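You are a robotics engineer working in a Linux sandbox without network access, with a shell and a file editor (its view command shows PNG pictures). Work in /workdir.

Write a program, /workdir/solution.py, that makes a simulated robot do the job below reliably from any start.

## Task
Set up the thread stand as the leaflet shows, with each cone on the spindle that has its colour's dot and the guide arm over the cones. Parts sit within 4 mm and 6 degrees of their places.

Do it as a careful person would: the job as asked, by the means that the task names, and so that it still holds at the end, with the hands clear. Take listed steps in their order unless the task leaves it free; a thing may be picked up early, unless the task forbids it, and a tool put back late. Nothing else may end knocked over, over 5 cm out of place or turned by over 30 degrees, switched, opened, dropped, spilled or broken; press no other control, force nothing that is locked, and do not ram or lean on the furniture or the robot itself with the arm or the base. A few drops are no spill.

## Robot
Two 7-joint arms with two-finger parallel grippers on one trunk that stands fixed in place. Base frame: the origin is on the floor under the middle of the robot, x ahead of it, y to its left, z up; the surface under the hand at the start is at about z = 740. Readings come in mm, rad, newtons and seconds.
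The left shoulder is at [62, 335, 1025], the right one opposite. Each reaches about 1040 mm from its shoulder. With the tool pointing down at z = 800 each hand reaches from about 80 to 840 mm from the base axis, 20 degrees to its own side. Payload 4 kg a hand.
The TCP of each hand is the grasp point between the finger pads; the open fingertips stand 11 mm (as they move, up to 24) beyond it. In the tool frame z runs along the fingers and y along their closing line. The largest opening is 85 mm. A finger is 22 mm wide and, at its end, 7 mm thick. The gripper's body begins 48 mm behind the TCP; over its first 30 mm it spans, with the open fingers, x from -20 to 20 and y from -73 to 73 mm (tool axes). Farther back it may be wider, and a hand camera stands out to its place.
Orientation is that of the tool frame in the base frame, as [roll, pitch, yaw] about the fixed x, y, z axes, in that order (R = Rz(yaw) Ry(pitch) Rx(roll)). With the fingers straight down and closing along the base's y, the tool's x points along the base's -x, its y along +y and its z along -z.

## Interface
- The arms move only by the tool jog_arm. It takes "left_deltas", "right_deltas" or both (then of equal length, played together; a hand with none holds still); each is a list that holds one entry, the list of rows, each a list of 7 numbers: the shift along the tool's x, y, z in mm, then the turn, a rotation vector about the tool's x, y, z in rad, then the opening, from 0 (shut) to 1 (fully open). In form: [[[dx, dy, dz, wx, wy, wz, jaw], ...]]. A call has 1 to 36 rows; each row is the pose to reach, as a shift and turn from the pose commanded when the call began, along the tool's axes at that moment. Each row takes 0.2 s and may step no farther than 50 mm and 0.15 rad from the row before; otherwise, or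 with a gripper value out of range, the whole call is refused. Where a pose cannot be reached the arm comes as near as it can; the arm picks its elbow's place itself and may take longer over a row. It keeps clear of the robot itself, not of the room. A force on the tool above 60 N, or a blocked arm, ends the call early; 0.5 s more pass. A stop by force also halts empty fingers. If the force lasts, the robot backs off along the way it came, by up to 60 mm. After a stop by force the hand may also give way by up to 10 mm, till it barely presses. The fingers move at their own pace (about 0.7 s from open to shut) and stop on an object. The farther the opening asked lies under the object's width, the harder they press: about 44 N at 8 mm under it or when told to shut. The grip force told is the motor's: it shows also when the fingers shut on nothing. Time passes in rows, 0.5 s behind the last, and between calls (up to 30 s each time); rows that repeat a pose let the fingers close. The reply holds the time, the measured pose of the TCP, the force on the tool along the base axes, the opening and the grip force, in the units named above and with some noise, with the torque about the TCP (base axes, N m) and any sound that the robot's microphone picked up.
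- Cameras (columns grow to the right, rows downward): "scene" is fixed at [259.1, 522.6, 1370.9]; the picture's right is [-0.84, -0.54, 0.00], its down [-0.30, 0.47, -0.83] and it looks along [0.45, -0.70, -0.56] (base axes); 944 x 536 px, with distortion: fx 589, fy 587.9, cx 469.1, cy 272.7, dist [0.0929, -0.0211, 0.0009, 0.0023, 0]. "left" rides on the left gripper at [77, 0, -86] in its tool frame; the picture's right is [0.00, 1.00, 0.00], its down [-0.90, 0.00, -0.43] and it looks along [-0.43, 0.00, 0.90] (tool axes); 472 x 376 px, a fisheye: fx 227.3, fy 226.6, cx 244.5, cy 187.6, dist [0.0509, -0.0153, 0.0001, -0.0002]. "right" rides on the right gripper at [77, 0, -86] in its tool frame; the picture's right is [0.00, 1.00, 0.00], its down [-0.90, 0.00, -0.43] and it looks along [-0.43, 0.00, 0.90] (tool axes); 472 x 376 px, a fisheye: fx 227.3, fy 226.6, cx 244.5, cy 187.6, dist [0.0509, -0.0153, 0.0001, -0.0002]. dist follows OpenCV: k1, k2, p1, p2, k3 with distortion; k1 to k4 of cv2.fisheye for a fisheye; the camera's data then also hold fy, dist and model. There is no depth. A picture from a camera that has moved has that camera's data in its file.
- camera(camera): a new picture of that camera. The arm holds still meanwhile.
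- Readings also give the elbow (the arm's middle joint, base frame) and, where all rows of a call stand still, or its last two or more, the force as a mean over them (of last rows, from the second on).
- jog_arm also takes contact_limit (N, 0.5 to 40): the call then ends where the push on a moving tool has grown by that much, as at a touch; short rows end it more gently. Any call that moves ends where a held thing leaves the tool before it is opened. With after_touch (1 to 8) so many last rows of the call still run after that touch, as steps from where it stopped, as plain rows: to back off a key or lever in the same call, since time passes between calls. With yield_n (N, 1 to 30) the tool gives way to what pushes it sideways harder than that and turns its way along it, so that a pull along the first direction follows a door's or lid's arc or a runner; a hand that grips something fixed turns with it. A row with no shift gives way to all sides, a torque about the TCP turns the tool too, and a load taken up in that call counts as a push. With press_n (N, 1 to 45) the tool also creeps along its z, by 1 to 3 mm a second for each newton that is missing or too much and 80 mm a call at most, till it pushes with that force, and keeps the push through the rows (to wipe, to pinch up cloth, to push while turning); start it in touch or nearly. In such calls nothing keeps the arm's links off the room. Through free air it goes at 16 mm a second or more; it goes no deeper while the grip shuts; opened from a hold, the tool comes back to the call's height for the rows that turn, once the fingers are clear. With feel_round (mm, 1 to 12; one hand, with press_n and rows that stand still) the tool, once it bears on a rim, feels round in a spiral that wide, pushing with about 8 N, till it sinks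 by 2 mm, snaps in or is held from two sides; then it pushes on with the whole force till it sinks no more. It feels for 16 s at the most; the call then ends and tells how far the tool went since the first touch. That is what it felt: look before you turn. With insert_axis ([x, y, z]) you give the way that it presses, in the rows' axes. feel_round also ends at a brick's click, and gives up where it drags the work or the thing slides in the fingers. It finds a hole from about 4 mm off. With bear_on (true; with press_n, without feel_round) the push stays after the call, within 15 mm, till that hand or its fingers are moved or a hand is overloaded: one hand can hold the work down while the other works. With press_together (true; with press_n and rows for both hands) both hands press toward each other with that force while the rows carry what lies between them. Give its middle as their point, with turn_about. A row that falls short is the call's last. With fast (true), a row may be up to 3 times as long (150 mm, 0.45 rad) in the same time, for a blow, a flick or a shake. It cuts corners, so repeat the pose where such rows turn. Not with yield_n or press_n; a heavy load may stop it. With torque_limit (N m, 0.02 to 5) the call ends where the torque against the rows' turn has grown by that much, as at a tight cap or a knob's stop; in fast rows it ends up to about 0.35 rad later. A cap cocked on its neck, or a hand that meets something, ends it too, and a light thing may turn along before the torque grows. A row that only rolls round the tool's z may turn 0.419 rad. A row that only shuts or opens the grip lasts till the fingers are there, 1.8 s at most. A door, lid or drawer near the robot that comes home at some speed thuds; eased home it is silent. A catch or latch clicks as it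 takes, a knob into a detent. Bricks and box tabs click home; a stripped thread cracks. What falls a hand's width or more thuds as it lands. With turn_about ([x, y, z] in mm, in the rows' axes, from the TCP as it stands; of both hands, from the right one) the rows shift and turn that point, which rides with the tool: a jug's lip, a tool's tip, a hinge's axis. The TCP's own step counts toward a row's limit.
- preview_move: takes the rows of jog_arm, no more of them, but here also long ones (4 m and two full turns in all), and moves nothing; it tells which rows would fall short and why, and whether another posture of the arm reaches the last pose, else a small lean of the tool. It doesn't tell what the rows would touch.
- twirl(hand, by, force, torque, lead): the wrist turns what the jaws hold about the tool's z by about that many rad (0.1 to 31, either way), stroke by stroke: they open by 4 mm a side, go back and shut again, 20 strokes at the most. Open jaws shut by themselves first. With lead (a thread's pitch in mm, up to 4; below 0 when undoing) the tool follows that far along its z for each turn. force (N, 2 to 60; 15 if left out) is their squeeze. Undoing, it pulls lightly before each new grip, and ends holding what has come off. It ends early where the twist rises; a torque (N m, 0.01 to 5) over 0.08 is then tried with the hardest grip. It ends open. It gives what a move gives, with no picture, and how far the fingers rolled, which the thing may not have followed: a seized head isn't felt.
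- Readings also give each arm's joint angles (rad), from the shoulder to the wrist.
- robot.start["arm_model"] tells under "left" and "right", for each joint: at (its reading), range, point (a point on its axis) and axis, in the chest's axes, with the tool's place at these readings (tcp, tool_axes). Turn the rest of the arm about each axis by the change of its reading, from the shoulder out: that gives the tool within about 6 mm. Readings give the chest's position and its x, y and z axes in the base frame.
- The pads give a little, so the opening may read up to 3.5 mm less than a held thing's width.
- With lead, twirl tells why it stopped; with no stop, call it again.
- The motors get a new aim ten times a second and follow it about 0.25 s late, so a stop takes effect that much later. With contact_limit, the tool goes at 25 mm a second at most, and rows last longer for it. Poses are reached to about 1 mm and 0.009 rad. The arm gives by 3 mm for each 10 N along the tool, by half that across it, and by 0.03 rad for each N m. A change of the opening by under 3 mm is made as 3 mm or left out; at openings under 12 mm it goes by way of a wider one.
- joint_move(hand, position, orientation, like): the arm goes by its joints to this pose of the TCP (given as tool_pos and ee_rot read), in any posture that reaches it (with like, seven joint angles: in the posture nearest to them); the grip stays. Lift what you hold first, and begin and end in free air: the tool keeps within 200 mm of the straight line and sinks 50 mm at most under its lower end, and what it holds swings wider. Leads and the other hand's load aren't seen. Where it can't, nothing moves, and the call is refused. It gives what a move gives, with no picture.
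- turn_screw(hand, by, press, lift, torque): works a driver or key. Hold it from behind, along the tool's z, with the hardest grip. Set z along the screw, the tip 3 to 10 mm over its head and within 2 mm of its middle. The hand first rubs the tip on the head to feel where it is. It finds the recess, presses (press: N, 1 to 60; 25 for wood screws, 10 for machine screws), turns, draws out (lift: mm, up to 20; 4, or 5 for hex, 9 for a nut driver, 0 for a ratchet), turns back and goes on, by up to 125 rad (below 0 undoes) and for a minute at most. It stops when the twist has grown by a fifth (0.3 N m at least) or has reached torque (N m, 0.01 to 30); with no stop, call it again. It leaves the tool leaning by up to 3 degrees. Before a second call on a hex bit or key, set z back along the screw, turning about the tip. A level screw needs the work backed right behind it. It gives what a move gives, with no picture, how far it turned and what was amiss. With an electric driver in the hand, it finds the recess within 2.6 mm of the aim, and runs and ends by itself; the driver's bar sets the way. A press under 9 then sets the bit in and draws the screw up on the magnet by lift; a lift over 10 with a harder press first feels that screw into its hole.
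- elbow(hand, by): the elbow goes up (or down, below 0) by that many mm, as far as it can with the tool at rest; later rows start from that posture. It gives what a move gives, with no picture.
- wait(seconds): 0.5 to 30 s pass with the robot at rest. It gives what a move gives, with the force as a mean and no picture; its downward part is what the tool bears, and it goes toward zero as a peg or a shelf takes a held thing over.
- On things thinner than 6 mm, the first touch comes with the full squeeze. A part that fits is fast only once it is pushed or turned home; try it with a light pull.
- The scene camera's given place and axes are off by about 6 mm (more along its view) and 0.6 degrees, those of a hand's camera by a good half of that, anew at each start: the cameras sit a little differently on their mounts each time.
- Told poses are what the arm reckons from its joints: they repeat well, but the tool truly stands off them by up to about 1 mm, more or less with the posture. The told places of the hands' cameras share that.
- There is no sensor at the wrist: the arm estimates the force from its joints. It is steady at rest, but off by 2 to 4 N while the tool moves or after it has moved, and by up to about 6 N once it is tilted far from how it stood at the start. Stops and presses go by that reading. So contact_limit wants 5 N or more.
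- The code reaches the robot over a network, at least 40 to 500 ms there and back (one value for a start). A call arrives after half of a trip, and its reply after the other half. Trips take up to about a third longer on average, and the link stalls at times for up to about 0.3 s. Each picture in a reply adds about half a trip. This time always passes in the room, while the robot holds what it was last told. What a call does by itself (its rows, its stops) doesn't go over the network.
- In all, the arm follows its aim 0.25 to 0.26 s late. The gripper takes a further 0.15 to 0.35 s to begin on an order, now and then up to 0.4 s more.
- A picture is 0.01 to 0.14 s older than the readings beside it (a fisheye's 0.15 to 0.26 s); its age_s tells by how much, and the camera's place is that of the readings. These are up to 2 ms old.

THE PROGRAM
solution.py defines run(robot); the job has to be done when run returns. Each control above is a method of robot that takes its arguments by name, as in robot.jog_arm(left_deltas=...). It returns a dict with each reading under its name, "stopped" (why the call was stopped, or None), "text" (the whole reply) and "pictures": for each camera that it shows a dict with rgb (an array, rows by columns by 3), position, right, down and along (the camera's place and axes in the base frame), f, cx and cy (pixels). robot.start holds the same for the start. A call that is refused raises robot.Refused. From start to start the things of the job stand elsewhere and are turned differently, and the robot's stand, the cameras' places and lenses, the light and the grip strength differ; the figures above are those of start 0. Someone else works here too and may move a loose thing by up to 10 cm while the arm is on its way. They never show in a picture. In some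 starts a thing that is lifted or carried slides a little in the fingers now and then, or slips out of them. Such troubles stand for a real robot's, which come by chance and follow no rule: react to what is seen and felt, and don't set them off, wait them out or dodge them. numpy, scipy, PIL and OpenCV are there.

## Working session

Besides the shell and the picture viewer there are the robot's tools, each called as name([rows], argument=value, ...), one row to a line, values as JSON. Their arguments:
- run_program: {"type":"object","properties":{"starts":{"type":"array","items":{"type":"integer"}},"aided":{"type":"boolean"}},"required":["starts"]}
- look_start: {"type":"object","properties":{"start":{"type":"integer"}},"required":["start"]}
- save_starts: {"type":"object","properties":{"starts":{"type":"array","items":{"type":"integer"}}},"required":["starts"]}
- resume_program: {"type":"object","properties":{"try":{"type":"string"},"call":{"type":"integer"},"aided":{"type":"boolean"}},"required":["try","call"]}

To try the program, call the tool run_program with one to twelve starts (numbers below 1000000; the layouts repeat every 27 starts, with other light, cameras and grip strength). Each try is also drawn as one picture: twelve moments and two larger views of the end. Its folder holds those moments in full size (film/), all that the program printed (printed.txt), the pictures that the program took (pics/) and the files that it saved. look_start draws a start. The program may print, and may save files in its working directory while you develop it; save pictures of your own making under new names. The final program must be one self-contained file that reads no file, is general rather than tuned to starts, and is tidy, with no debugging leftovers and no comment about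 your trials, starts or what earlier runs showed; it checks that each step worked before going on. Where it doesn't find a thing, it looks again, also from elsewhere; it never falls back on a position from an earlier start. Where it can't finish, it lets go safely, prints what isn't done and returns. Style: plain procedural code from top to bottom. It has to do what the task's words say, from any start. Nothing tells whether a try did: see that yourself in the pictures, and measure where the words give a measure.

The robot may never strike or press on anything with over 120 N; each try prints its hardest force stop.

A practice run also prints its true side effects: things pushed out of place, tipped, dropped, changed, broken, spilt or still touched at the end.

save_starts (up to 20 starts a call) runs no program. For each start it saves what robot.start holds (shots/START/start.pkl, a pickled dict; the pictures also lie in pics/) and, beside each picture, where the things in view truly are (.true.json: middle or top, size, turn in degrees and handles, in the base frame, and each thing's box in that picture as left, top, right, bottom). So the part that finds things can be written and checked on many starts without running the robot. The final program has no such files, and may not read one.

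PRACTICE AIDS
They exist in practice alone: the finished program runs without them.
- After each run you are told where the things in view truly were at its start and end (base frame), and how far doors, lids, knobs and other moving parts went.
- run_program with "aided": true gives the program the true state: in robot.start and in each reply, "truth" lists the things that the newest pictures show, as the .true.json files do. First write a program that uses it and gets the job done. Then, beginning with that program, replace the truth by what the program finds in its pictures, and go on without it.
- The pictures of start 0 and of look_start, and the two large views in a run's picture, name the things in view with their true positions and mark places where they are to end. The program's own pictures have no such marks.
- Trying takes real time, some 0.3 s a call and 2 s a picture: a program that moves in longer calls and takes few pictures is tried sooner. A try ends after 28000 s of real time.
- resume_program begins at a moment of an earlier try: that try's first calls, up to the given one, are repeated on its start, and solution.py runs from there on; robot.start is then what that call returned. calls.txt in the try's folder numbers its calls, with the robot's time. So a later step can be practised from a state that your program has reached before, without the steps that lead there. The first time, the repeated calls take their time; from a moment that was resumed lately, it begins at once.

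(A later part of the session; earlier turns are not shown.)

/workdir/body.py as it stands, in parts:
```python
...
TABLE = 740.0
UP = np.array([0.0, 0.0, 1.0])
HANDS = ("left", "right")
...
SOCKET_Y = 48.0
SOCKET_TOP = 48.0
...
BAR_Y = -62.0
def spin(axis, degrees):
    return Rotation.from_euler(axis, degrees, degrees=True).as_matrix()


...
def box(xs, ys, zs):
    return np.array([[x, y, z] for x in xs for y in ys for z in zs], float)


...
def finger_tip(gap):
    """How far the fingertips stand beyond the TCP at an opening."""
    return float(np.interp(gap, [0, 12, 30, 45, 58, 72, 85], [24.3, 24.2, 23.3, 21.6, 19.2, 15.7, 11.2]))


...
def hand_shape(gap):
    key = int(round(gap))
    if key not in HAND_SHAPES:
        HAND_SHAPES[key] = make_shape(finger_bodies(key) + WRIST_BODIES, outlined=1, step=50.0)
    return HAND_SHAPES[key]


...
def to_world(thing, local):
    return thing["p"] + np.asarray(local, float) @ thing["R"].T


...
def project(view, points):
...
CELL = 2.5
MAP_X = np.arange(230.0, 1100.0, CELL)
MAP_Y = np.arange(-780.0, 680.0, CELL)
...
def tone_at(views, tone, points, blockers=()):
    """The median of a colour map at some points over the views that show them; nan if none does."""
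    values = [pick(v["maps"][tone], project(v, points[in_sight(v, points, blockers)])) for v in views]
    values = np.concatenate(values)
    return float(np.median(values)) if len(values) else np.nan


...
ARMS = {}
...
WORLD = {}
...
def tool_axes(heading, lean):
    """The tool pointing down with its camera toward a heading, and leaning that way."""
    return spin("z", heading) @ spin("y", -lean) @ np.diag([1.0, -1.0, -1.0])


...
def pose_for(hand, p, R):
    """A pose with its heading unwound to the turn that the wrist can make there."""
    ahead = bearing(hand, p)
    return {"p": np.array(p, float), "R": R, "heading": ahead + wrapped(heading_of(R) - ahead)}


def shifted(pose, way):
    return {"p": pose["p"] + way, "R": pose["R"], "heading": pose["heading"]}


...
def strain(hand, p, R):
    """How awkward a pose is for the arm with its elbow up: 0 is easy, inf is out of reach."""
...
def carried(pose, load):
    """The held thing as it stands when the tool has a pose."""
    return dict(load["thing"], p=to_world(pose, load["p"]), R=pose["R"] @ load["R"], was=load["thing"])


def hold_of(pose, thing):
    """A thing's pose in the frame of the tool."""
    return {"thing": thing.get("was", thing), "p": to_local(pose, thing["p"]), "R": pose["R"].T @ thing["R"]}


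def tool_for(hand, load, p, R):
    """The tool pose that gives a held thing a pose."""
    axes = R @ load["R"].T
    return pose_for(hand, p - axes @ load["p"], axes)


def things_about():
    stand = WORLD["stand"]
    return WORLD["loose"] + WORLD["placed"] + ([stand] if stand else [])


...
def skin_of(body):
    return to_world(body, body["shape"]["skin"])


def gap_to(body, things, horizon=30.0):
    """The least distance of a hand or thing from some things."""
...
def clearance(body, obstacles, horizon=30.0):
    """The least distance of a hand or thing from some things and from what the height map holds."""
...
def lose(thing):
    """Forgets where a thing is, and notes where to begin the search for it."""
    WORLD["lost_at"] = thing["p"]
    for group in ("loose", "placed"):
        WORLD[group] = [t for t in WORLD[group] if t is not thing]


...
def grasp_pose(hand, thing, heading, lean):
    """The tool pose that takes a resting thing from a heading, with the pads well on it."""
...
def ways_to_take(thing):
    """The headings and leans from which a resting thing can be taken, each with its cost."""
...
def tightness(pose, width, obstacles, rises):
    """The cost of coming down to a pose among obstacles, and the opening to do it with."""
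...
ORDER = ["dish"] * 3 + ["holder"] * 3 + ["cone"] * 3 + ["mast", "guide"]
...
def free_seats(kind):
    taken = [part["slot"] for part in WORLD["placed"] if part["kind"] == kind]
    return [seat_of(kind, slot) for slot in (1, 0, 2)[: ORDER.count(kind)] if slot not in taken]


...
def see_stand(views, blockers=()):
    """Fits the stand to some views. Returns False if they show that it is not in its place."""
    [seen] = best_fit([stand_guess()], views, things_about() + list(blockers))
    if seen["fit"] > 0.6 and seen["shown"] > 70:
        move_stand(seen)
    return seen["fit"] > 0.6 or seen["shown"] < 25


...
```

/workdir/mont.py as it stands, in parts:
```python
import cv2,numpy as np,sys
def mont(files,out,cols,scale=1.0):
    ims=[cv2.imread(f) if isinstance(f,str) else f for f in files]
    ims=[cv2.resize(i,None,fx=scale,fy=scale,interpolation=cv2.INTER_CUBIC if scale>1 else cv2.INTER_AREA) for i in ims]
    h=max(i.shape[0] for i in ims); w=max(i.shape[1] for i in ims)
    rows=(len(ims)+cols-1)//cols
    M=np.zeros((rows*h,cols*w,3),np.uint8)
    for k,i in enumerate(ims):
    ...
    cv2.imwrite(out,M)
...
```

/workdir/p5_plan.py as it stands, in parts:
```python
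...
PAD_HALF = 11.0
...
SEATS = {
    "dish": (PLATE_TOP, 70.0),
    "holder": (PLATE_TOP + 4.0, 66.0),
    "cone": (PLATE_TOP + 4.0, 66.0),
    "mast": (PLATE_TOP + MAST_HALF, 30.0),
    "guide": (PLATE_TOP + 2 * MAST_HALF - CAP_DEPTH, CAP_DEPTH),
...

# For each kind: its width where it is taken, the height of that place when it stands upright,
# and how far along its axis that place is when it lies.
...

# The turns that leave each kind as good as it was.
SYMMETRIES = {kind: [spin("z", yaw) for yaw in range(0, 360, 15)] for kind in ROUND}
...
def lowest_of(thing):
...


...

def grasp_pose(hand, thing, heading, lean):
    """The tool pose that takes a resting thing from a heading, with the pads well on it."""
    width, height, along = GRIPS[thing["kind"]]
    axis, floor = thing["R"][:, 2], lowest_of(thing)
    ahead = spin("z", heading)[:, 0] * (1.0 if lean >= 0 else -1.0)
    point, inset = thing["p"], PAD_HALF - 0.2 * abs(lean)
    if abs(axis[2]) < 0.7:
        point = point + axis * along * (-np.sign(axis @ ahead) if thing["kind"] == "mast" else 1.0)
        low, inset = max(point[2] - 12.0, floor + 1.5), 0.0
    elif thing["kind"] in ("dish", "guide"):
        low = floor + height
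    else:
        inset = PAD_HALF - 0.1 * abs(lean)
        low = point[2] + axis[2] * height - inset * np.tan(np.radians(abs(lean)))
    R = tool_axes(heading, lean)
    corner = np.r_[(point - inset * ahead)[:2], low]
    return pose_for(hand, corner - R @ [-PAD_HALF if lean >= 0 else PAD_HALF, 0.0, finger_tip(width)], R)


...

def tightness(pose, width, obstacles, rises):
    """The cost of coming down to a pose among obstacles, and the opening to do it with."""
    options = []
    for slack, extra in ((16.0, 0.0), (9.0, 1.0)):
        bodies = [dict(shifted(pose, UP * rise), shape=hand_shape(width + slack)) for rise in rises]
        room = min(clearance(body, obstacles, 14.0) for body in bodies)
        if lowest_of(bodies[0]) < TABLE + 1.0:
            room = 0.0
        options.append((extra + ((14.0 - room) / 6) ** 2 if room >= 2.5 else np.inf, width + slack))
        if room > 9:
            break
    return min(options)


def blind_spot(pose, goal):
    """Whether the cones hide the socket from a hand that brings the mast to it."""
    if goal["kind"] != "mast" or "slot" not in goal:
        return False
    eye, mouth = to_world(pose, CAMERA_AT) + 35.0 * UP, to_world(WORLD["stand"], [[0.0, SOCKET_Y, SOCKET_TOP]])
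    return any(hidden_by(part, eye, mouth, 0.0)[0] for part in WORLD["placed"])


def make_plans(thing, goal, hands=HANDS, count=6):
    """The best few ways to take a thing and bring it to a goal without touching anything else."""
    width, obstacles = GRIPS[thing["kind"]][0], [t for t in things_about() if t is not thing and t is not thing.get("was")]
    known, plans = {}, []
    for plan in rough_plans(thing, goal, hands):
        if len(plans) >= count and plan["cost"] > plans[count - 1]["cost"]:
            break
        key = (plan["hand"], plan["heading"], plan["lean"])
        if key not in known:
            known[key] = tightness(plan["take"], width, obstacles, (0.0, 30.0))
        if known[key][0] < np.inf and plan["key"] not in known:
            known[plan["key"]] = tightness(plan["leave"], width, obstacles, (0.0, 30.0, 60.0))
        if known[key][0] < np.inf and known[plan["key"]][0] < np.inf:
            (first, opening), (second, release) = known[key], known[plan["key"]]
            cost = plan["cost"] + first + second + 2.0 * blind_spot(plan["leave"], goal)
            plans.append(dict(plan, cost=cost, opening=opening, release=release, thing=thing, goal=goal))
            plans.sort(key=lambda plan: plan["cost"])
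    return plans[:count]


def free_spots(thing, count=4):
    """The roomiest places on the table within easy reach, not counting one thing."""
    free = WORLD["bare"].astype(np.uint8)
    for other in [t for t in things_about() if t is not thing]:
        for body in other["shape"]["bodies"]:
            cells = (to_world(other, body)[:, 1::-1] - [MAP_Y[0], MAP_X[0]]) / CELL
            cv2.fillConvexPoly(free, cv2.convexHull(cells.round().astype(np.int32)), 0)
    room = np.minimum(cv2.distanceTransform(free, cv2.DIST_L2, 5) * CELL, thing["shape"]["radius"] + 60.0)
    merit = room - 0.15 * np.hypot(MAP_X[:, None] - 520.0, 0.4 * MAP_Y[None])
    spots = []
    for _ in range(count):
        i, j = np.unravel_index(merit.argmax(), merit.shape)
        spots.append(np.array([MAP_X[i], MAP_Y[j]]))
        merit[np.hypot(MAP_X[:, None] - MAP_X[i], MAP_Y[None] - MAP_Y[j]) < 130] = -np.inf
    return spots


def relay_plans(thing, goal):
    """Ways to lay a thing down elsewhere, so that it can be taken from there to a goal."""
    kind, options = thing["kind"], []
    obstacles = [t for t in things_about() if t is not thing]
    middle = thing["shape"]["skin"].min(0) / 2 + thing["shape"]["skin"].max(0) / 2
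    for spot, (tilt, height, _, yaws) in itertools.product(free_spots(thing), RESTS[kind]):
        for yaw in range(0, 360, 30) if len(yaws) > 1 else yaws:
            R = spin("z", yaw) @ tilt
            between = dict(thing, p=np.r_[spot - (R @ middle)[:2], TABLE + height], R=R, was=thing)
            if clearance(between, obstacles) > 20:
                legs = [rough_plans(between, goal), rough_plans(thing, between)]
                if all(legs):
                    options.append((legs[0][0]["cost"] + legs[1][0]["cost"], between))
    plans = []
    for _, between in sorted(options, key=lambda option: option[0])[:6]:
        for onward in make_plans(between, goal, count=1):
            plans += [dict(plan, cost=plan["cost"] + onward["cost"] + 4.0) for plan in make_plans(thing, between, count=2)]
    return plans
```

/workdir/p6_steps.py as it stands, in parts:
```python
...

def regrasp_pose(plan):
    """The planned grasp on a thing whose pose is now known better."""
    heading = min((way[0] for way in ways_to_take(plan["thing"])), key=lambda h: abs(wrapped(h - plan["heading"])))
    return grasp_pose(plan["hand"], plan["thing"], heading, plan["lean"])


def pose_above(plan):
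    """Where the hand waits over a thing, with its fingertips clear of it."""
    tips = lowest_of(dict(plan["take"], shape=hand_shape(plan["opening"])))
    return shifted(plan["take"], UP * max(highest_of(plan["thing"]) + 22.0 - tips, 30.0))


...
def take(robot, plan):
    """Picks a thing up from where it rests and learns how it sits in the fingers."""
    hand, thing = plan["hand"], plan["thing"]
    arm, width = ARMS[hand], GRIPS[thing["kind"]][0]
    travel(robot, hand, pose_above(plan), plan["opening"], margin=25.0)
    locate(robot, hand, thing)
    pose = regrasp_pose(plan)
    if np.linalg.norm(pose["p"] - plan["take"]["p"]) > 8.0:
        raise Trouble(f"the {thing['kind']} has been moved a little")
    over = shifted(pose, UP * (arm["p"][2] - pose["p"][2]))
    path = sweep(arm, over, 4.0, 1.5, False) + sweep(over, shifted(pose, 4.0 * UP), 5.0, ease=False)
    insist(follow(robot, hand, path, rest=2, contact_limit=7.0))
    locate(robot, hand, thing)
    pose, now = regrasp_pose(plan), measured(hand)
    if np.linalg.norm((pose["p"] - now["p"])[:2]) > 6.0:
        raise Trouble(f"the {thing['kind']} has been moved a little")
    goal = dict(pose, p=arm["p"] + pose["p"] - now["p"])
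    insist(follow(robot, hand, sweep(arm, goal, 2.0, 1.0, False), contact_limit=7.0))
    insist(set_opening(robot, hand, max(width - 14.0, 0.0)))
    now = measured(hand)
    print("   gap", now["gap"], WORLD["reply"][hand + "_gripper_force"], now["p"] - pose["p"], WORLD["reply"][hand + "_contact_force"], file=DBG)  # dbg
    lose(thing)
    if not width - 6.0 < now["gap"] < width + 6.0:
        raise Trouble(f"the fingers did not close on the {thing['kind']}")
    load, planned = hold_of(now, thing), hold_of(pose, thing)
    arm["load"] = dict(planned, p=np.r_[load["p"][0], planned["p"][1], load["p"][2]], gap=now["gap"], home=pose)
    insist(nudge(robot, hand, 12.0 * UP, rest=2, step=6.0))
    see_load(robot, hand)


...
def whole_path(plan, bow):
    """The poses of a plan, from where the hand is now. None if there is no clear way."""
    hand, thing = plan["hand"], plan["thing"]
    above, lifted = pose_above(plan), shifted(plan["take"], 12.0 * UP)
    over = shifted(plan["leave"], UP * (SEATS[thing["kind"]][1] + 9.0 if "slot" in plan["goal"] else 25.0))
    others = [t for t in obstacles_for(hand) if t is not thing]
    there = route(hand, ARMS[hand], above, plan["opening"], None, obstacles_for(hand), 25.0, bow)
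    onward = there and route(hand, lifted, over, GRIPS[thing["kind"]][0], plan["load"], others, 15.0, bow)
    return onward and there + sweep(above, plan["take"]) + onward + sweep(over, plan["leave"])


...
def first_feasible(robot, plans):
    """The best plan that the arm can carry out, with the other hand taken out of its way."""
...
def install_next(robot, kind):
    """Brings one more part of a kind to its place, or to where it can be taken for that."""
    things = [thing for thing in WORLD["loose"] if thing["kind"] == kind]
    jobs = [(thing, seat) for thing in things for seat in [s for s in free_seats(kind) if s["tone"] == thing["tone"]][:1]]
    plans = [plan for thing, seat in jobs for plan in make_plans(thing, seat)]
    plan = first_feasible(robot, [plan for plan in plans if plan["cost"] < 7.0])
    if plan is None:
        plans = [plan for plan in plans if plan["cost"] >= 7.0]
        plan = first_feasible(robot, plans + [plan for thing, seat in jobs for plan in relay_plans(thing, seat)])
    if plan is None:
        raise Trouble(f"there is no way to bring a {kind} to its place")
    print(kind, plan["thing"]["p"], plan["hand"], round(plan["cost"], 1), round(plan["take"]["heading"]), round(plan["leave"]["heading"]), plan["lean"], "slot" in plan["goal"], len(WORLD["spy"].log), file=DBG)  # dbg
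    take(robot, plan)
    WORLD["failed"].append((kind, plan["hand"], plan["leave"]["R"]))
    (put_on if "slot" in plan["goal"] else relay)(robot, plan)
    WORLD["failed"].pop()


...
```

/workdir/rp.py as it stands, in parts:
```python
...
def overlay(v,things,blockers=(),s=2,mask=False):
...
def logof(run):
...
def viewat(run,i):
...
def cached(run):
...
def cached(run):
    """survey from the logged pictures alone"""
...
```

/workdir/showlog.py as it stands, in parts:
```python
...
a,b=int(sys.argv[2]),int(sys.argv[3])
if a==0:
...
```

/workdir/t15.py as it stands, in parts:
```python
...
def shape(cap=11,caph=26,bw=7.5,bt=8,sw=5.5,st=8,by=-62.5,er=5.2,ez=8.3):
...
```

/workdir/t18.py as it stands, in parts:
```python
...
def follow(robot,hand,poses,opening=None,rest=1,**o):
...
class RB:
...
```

View /workdir/runs/012_start46/film.png

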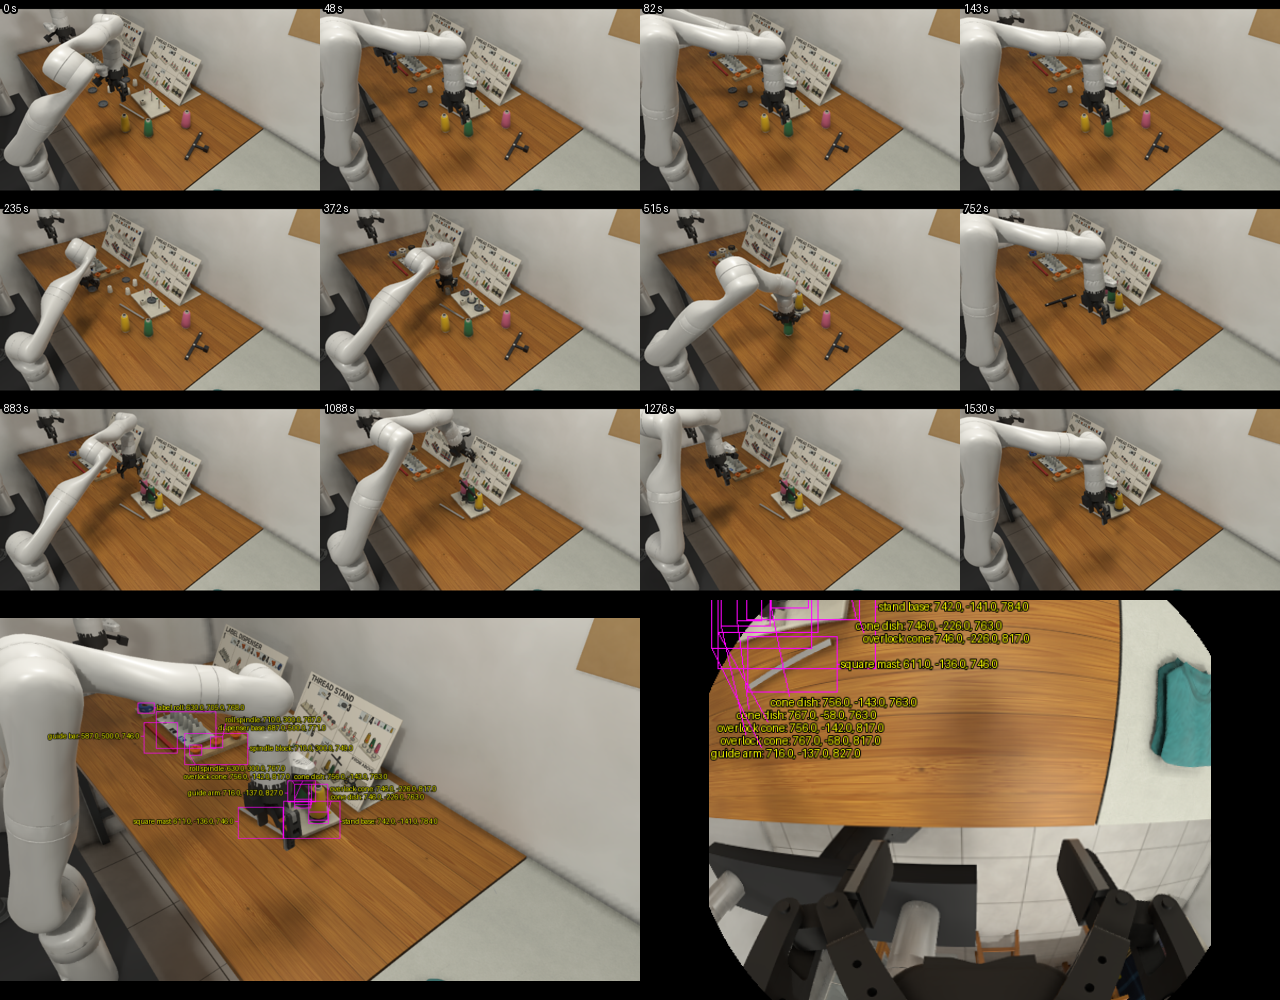

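```bash
cd /workdir; python3 slips.py 012 | cut -c1-200; sed -n '/^mast/,$p' runs/012_start46/detail.txt | head -24 | cut -c1-200
```

```text
012_start38 171 left gap 29.9 -> 16.9 from [736. 373. 796.] at [704. 285. 900.] stopped in row 9 ( rows 23 ['heard: thud']
012_start38 219 left gap 42.1 -> 28.8 from [398. -84. 842.] at [516. -52. 946.] stopped in row 10  rows 16 ['heard: thud']
012_start41 263 left gap 12.0 -> 0.0 from [479.  59. 780.] at [486.  57. 976.] stopped in row 10  rows 34 []
012_start41 294 right gap 12.0 -> 0.0 from [469. 164. 780.] at [ 477.  153. 1068.] stopped in row 14  rows 36 ['heard: thud']
012_start43 95 left gap 57.6 -> 44.4 from [720. 159. 776.] at [697.  96. 880.] stopped in row 8 ( rows 16 ['heard: thud']
012_start43 256 right gap 41.7 -> 29.1 from [ 662. -506.  842.] at [ 661. -462.  985.] stopped in row 9 ( rows 27 ['heard: thud']
012_start46 261 right gap 12.0 -> 0.0 from [598. -72. 779.] at [598. -73. 850.] stopped in row 4 ( rows 31 []
012_start46 297 right gap 22.1 -> 8.3 from [521. 100. 789.] at [521. 100. 934.] stopped in row 6 ( rows 33 []
mast [ 611.43 -136.11  745.88] right 1.0 -79 -97 45 True 251
   locate mast [-1.27 -0.04 -0.16] 0.88 212 253
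   locate mast [ 0.24  0.94 -0.89] 0.95 212 255
   gap 12.0 35.7 [0.04 0.4  0.14] [-1.3, 0.1, 2.2]
   hold [-1.56  0.82  1.54] [ 0.1   1.78 -0.21] 1.0 158 12.0 259
  [261] stop: the held thing left the tool; the comman
   stand [ 0.14  0.46 -0.19] 0.09 1.0 717
   seen mast [ -0.    49.2  117.99] [-0.66  0.17 -0.02] 0.59 372 268
   seen cone [-85.39 -14.49  21.54] [0.02 0.16 0.  ] 0.86 385 268
   tone 0.9361724257469177
   seen cone [ -1.64 -14.98  26.44] [-0.5   0.96  0.  ] 0.82 483 268
   tone 1.0
   seen cone [ 85.93 -14.44  20.69] [0.17 0.26 0.  ] 0.88 395 268
   tone 1.0
   seen mast [ -0.    49.2  117.99] [-0.66  0.17 -0.02] 0.59 372 268
guide [ 737.58 -605.98  739.92] right 5.1 22 0 20 False 270
   locate guide [-0.09  1.21  0.53] 0.96 363 272
   locate guide [ 0.13 -0.09  0.32] 0.91 343 274
   gap 22.1 35.9 [ 0.61 -0.35  0.26] [-1.0, -0.1, 1.0]
   hold [-0.33  0.64  0.79] [-0.02  0.4   0.38] 0.73 282 22.1 278
   locate guide [-0.55 -0.55  0.58] 0.91 356 285
guide [519.34 104.75 740.  ] right 0.7 90 -7 20 True 287
   locate guide [1.45 0.57 0.  ] 0.91 537 289
   locate guide [ 0.24  0.18 -0.  ] 0.91 536 291
```

```bash
cd /workdir && cat > t22.py <<'E'
exec(open('/workdir/rp.py').read())
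cached('012_start44')
g=[t for t in WORLD['loose'] if t['kind']=='guide'][0]; print(g['p'],np.degrees(np.arctan2(g['R'][1,0],g['R'][0,0])))
for hand in HANDS:
  for heading,lean,cost in ways_to_take(g):
    take=grasp_pose(hand,g,heading,lean); s=max(strain(hand,take['p']+w,take['R']) for w in (0,60*UP))
    if s<30: print(hand,round(heading),lean,round(s,1),tightness(take,22,[],(0,30)))
H=WORLD['heights']; im=np.dstack([H*0.8,WORLD['bare']*90,H*0]).astype(np.uint8)
for t in things_about():
    for p in skin_of(t): im[int((p[0]-MAP_X[0])/CELL),int((p[1]-MAP_Y[0])/CELL)]=255
v=viewat('012_start44',[i for i,l in enumerate(logof('012_start44')[1]) if l[0]=='camera'][4])
a=cv2.resize(im[::-1,::-1],None,fx=1.6,fy=1.6); b=overlay(v,things_about(),s=2); b=cv2.resize(b,(int(b.shape[1]*a.shape[0]/b.shape[0]),a.shape[0]))
cv2.imwrite('v/a.png',np.hstack([a,b]))
E
python3 t22.py; python3 showlog.py 012_start44 276 279 | cut -c1-260
```

```text
[ 931.21 -184.19  738.96] -34.6004498354438
276 jog_arm right 27 [-160.27    1.41 -385.52   -0.39   -0.68    1.      1.  ] {} | t 511.4 [ 450.2 -450.2 1029.7] F [-0.2  0.3  1. ] gap 85.2 None 
277 joint_move right 1 [0 0 0 0 0 0 0] {'hand': 'right', 'position': [450.0, -450.0, 1030.0], 'orientation': [3.141592653589793, 0.0, 0.0], 'like': [-0.18, 0.25, 0.0, 1.65, 0.0, 1.25, -0.18]} | t 525.3 [ 450.  -450.1 1029.8] F [-1.   0.1  0.2] gap 85.2 None 
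278 jog_arm left 5 [-18.68   0.13 -18.65   0.     0.     0.     0.33] {} | t 528.2 [ 722.4   45.1 1030.3] F [-1.8 -0.6 -3. ] gap 28.0 None 
279 preview_move left every row is in reach
```

View /workdir/v/a.png

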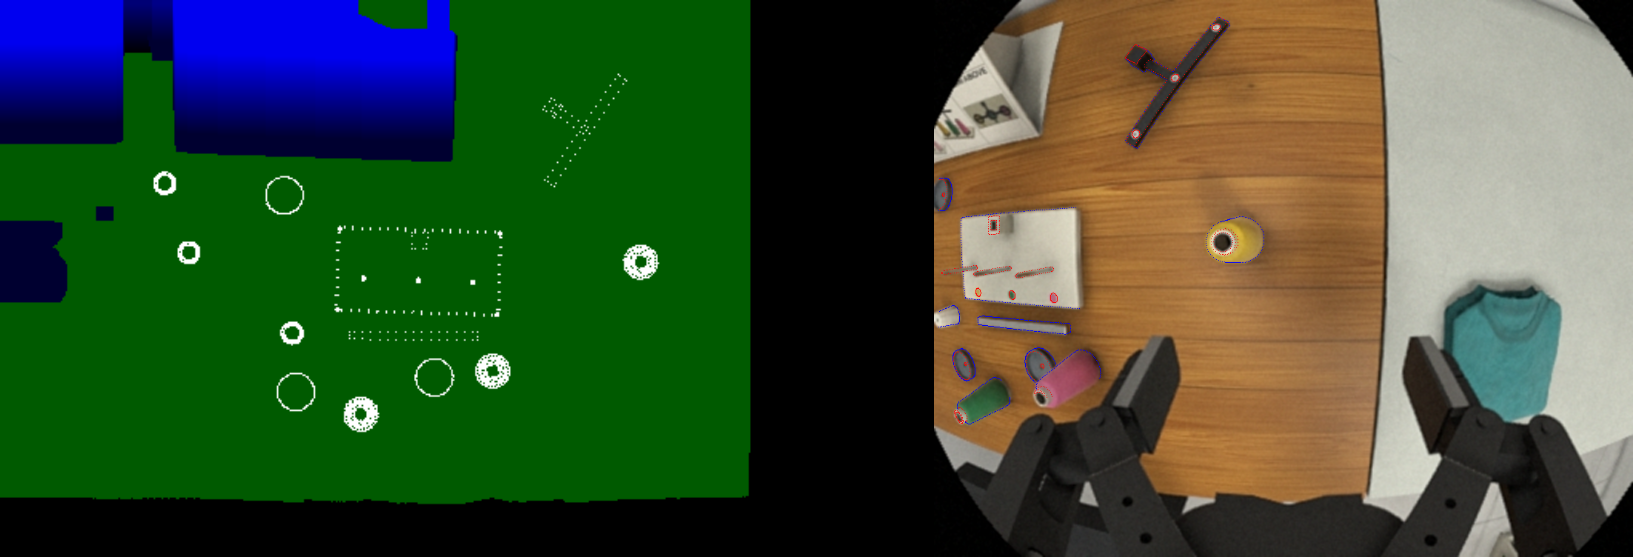

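```bash
cd /workdir && cat > t23.py <<'E'
exec(open('/workdir/rp.py').read())
import re
class Q:
    def write(s,t): pass
DBG=Q(); ims=[]
run='012_start'+sys.argv[1]
cached(run); st,log=logof(run); WORLD.update(loose=[],placed=[],unsure=[])
for kind in ORDER[:9]: WORLD['placed'].append(free_seats(kind)[0])
det=open(f'runs/{run}/detail.txt').read()
seen=[int(l.split()[-1]) for l in det.split('\n') if 'seen mast' in l]
cams=[i for i,l in enumerate(log) if l[0]=='camera']
out=[]
for i in cams[2:18]+sorted(set(seen+[max(c for c in cams if c<s) for s in seen[1:]]))[:5]:
    v=viewat(run,i); stand=WORLD['stand']
    if i>100: see_stand([v])
    mouth=to_world(stand,box((-3,0,3),(SOCKET_Y-3,SOCKET_Y,SOCKET_Y+3),(SOCKET_TOP,)))
    rim=to_world(stand,np.array([[x,SOCKET_Y+y,SOCKET_TOP] for x in (-9.5,0,9.5) for y in (-9.5,0,9.5) if x or y]))
    bl=WORLD['placed'] if i>100 else []
    a,b=tone_at([v],'light',mouth,bl),tone_at([v],'light',rim,bl)
    if a==a and np.linalg.norm(v['p']-mouth[0])<480:
        out.append(f"{i}:{a/b:.2f}")
        if i>100 or len(ims)<2:
            x,y=project(v,mouth[4]).astype(int); im=cv2.getRectSubPix(np.clip(v['image'],0,255)[:,:,::-1].astype(np.uint8),(70,70),(int(x),int(y))); ims.append(cv2.resize(im,None,fx=3,fy=3,interpolation=cv2.INTER_CUBIC))
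print(run,' '.join(out))
ims=(ims+[ims[0]*0]*7)[:7]; cv2.imwrite(f'v/m{sys.argv[1]}.png',np.hstack(ims))
E
for s in 46 38 41 43; do python3 t23.py $s & done; wait; python3 -c "
import cv2,numpy as np
cv2.imwrite('/workdir/v/a.png',np.vstack([cv2.imread(f'/workdir/v/m{s}.png') for s in (46,38,41,43)]))"
```

```text
012_start38 20:0.53 28:0.32 36:0.27 39:0.49 42:0.39 45:0.23 51:0.37 54:0.36 57:0.27 60:0.28
012_start46 11:0.30 14:0.31 20:0.18 28:0.41 36:0.28 39:0.36 42:0.33 45:0.28 51:0.30 54:0.28 57:0.42 60:0.25 265:0.34 268:0.41
012_start43 14:0.34 20:0.20 28:0.46 36:0.35 39:0.46 42:0.31 45:0.30 51:0.34 54:0.40 57:0.26 60:0.27
012_start41 21:0.27 29:0.41 37:0.29 40:0.48 43:0.38 46:0.25 52:0.40 55:0.40 58:0.26 61:0.28 270:0.44 302:0.22 306:0.30 341:0.46
```

View /workdir/v/a.png

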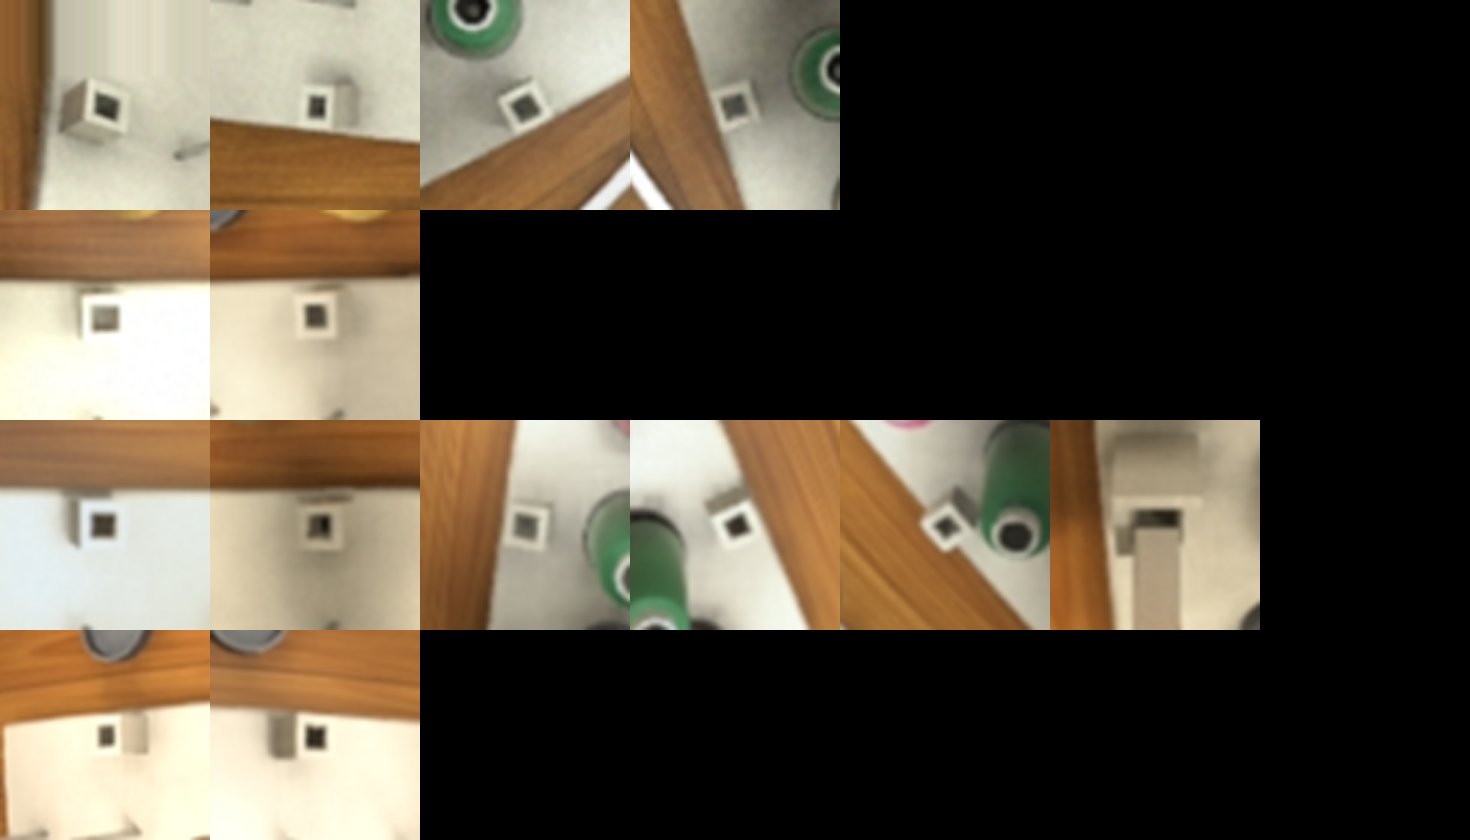

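```bash
cd /workdir && cat > t23.py <<'E'
exec(open('/workdir/rp.py').read())
class Q:
    def write(s,t): pass
DBG=Q()
for s in sys.argv[1:]:
    run='012_start'+s
    cached(run); st,log=logof(run); WORLD.update(loose=[],placed=[],unsure=[])
    for kind in ORDER: WORLD['placed'].append(free_seats(kind)[0])
    cams=[i for i,l in enumerate(log) if l[0]=='camera']; out=[]
    for i in cams[-7:]:
        v=viewat(run,i); stand=WORLD['stand']; see_stand([v])
        mouth=to_world(stand,box((-3,0,3),(SOCKET_Y-3,SOCKET_Y,SOCKET_Y+3),(SOCKET_TOP,)))
        rim=to_world(stand,np.array([[x,SOCKET_Y+y,SOCKET_TOP] for x in (-9.5,0,9.5) for y in (-9.5,0,9.5) if x or y]))
        bl=[t for t in WORLD['placed'] if t['kind']!='mast']
        a,b=tone_at([v],'light',mouth,bl),tone_at([v],'light',rim,bl)
        out.append(f"{a/b:.2f}")
    print(run,' '.join(out))
E
python3 t23.py 38 39 40 41 & python3 t23.py 42 43 45 48 49; wait
```

```text
012_start38 nan 0.74 nan 0.93 0.75 nan 1.07
012_start39 nan 0.87 0.85 nan nan nan nan
012_start40 0.97 0.88 nan 0.99 0.91 0.93 0.88
012_start41 0.58 0.78 nan 0.62 0.54 nan 0.91
012_start42 0.88 0.85 nan 0.84 0.89 nan nan
012_start43 0.70 0.75 nan 0.71 0.70 nan nan
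012_start45 0.76 0.70 nan 0.71 0.86 0.79 0.70
012_start48 nan 0.85 0.92 nan nan 0.82 0.88
012_start49 0.87 0.87 nan 0.77 0.57 nan 0.99
```

```bash
cd /workdir && mkdir -p old/r012 && cp p[1-6]_*.py old/r012/ && python3 - <<'E'
def sub(f,a,b,n=1):
    s=open(f).read(); assert s.count(a)==n,(f,a,s.count(a)); open(f,'w').write(s.replace(a,b))
def cut(f,a,b,new):
    s=open(f).read(); i=s.index(a); j=s.index(b,i); open(f,'w').write(s[:i]+new+s[j:])
f='p5_plan.py'
cut(f,'# For each kind: its width where','# The turns that leave','''# For each kind: its width where it is taken, and how far along its axis that place is.
GRIPS = {"dish": (58.0, 1.5), "holder": (31.0, 20.0), "cone": (43.0, 68.0), "mast": (12.0, 55.0), "guide": (22.0, 11.5)}

''')
cut(f,'def grasp_pose(','def tightness(','''def lies(thing):
    return abs(thing["R"][2, 2]) < 0.7


def yaw_of(thing):
    """The heading of a lying thing's axis or of the guide's bar; 0 for a round thing that stands."""
    line = thing["R"][:, 0] if thing["kind"] == "guide" else thing["R"][:, 2] if lies(thing) else [1.0, 0.0]
    return float(np.degrees(np.arctan2(line[1], line[0])))


def way_to_take(spot, width, turn, lean, inset, drop, cost):
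    """A grasp at a spot of a thing, with the heading turned from the thing's own.

    The lowest corner of the fingertips lies by inset behind the spot and by drop below it.
    """
    return {"spot": spot, "width": width, "turn": turn, "lean": lean, "inset": inset, "drop": drop, "cost": cost}


def ways_to_take(thing, anyhow=False):
    """The ways to take a resting thing; with anyhow, also those that only serve to lay it elsewhere."""
    kind, ways = thing["kind"], []
    width, along = GRIPS[kind]
    if kind == "guide":
        spots = [([0.0, 0.0, along], width, range(0, 360, 90), 0.0)]
        if anyhow:
            spots += [([0.0, -32.0, 1.5], 12.0, (90, 270), 1.0)]
            spots += [([x, BAR_Y, 1.5], 16.0, (0, 180), 1.0 + abs(x) / 60) for x in (-70.0, -35.0, 35.0, 70.0)]
        for (spot, width, turns, cost), lean in itertools.product(spots, (-40, -30, -20, -10, 0, 10, 20, 27, 34, 41, 48)):
            ways += [way_to_take(spot, width, turn, lean, PAD_HALF - 0.2 * abs(lean), 0.0, cost + ((lean - 8) / 35) ** 2) for turn in turns]
    elif lies(thing):
        places = (along, 82.0) + (68.0, 40.0, 20.0, 0.0, -30.0) * anyhow if kind == "mast" else (along + (4.0 if kind == "holder" else -8.0),)
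        for place, turn, lean in itertools.product(places, (0, 180), (0, 15, 25, 35, 45, 55)):
            spot = [0.0, 0.0, -place if kind == "mast" and turn == 0 else place]
            drop = min(12.0, to_world(thing, spot)[2] - lowest_of(thing) - 1.5, 4.5 if kind == "mast" else 12.0)
            cost = (lean / 45) ** 2 + abs(place) / 100 if anyhow else ((lean - 42) / 20) ** 2 + abs(place - places[0]) / 25
            ways.append(way_to_take(spot, width, turn, lean, 0.0, drop, cost))
    else:
        for turn, lean in itertools.product(range(0, 360, 15), (0, 10, 18, 26, 33, 40)):
            inset = PAD_HALF - (0.2 if kind == "dish" else 0.1) * lean
            drop = 0.0 if kind == "dish" else inset * np.tan(np.radians(lean))
            ways.append(way_to_take([0.0, 0.0, along], width, turn, lean, inset, drop, (lean / 35) ** 2))
    return ways


def grasp_pose(hand, thing, way):
    """The tool pose that takes a resting thing in a given way."""
    heading, side = yaw_of(thing) + way["turn"], 1.0 if way["lean"] >= 0 else -1.0
    corner = to_world(thing, way["spot"]) - side * way["inset"] * spin("z", heading)[:, 0] - way["drop"] * UP
    R = tool_axes(heading, way["lean"])
    return pose_for(hand, corner - R @ [-side * PAD_HALF, 0.0, finger_tip(way["width"])], R)


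def rough_plans(thing, goal, anyhow=False):
    """The ways to take a thing and bring it to a goal, the easiest for the arm first."""
    kind, plans = thing["kind"], []
    rise = UP * (SEATS[kind][1] + (45.0 if kind == "mast" else 25.0))
    for hand in HANDS:
        strains = {}
        for index, way in enumerate(ways_to_take(thing, anyhow)):
            take = grasp_pose(hand, thing, way)
            cost = way["cost"] + max(strain(hand, take["p"] + shift, take["R"]) for shift in (0.0, 60.0 * UP))
            load = hold_of(take, thing)
            for turn in SYMMETRIES[kind] if cost < 9 else []:
                leave = tool_for(hand, load, goal["p"], goal["R"] @ turn)
                if leave["R"][2, 2] > -0.25 or abs(leave["R"][2, 1]) > 0.3:
                    continue
                key = (hand, way["width"], *np.round(leave["R"][:, [0, 2]].ravel(), 2), *np.round(leave["p"] / 4))
                if key not in strains:
                    strains[key] = max(strain(hand, leave["p"] + shift, leave["R"]) for shift in (0.0, rise))
                    strains[key] += 1.5 * sum((k, h) == (kind, hand) and np.trace(R.T @ leave["R"]) > 2.85 for k, h, R in WORLD["failed"])
                total = cost + strains[key] + abs(leave["heading"] - take["heading"]) / 300
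                if total < 12:
                    plans.append({"cost": total, "hand": hand, "way": way, "take": take, "leave": leave, "load": load, "keys": ((hand, index), key)})
    return sorted(plans, key=lambda plan: plan["cost"])


''')
cut(f,'def tightness(','def blind_spot(','''def tightness(pose, width, part, obstacles, rises):
    """The cost of coming down round a part among obstacles, and the opening to do it with."""
    options = [(np.inf, 0.0)]
    for slack, extra in ((16.0, 0.0), (9.0, 1.0)):
        bodies = [dict(shifted(pose, UP * rise), shape=hand_shape(width + slack)) for rise in rises]
        if lowest_of(bodies[0]) < TABLE + 1.0 or gap_to(bodies[0], [part], 3.0) < 1.0:
            continue
        room = min(clearance(body, obstacles, 14.0) for body in bodies)
        if room >= 2.5:
            options.append((extra + ((14.0 - room) / 6) ** 2, width + slack))
        if room > 9:
            break
    return min(options)


''')
cut(f,'def make_plans(','def free_spots(','''def make_plans(thing, goal, count=6, anyhow=False):
    """The best few ways to take a thing and bring it to a goal without touching anything else."""
    obstacles = [t for t in things_about() if t is not thing and t is not thing.get("was")]
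    known, plans = {}, []
    for plan in rough_plans(thing, goal, anyhow):
        if len(plans) >= count and plan["cost"] > plans[count - 1]["cost"]:
            break
        (start, end), width = plan["keys"], plan["way"]["width"]
        if start not in known:
            known[start] = tightness(plan["take"], width, thing, obstacles, (0.0, 30.0))
        if known[start][0] < np.inf and end not in known:
            known[end] = tightness(plan["leave"], width, carried(plan["leave"], plan["load"]), obstacles, (0.0, 30.0, 60.0))
        if known[start][0] < np.inf and known[end][0] < np.inf:
            cost = plan["cost"] + known[start][0] + known[end][0] + 2.0 * blind_spot(plan["leave"], goal)
            plans.append(dict(plan, cost=cost, opening=known[start][1], release=known[end][1], thing=thing, goal=goal))
            plans.sort(key=lambda plan: plan["cost"])
    return plans[:count]


''')
sub(f,'rough_plans(thing, between)]','rough_plans(thing, between, True)]')
sub(f,'make_plans(thing, between, count=2)','make_plans(thing, between, 2, True)')
sub(f,'make_plans(between, goal, count=1)','make_plans(between, goal, 1)')
f='p6_steps.py'
cut(f,'def regrasp_pose(','def pose_above(','')
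sub(f,'regrasp_pose(plan)','grasp_pose(hand, thing, plan["way"])',2)
sub(f,'arm, width = ARMS[hand], GRIPS[thing["kind"]][0]','arm, width = ARMS[hand], plan["way"]["width"]')
sub(f,'over, GRIPS[thing["kind"]][0], plan["load"]','over, plan["way"]["width"], plan["load"]')
sub(f,'plan["lean"], "slot"','plan["way"]["lean"], plan["way"]["spot"], "slot"')
E
cat > t24.py <<'E'
# dry run of planning incl. relays; args: RUN [mast x y yaw]
exec(open('/workdir/t18.py').read().split('def dbgpark')[0])
run=sys.argv[1]; cached(run); WORLD['reply']=dict(WORLD['reply'])
for h in HANDS: follow(0,h,[ARMS[h]],85.)
if len(sys.argv)>2:
    m=[t for t in WORLD['loose'] if t['kind']=='mast'][0]; m.update(p=np.array([float(sys.argv[2]),float(sys.argv[3]),746.]),R=spin('z',float(sys.argv[4]))@spin('y',90))
out=[]
for kind in ORDER:
    t0=time.time()
    things=[t for t in WORLD['loose'] if t['kind']==kind]
    jobs=[(t,seat) for t in things for seat in [x for x in free_seats(kind) if x['tone']==t['tone']][:1]]
    plans=[p for t,seat in jobs for p in make_plans(t,seat)]
    plan=first_feasible(RB(),[p for p in plans if p['cost']<7])
    if plan is None:
        plan=first_feasible(RB(),[p for p in plans if p['cost']>=7]+[p for t,seat in jobs for p in relay_plans(t,seat)])
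    if plan is None: out.append(f'{kind}:NONE'); continue
    out.append(f"{kind[0]}{'' if 'slot' in plan['goal'] else '-relay'+str(plan['way']['spot'])}:{plan['cost']:.1f}/{plan['way']['lean']}/{time.time()-t0:.0f}s")
    lose(plan['thing']); WORLD['placed'].append([s for t,s in jobs if t is plan['thing']][0])
print(run,' '.join(out))
E
python3 t24.py 012_start44 & python3 t24.py 012_start47 507 -18 90; wait; python3 t24.py 012_start46 & python3 t24.py 012_start43; wait
```

```text
012_start44 d:2.8/18/5s d:3.0/26/4s d:3.1/26/2s h:0.4/0/1s h:0.4/0/0s h:1.1/18/0s c:0.2/10/1s c:0.3/10/0s c:0.6/18/0s m:2.4/45/0s g-relay[-35.0, -62.0, 1.5]:8.7/34/3s
012_start47 d:2.8/18/5s d:2.9/18/3s d:3.2/18/1s h:0.3/0/1s h:0.3/0/1s h:0.9/10/1s c:0.1/10/1s c:0.3/10/0s c:0.3/10/0s mast:NONE g:1.0/20/0s
012_start46 d:2.8/26/3s d:3.3/18/2s d:3.1/26/1s h:0.7/10/1s h:0.8/10/1s h:1.8/26/0s c:0.5/10/1s c:0.6/18/0s c:0.9/26/0s m:1.0/45/0s g-relay[0.0, 0.0, 11.5]:5.1/20/5s
012_start43 d:2.8/18/4s d:2.8/26/3s d:3.0/26/1s h:0.2/0/1s h:0.4/10/1s h:1.0/18/1s c:0.2/10/0s c:0.3/10/0s c:0.9/26/0s m:1.1/35/0s g-relay[0.0, 0.0, 11.5]:5.6/20/3s
```

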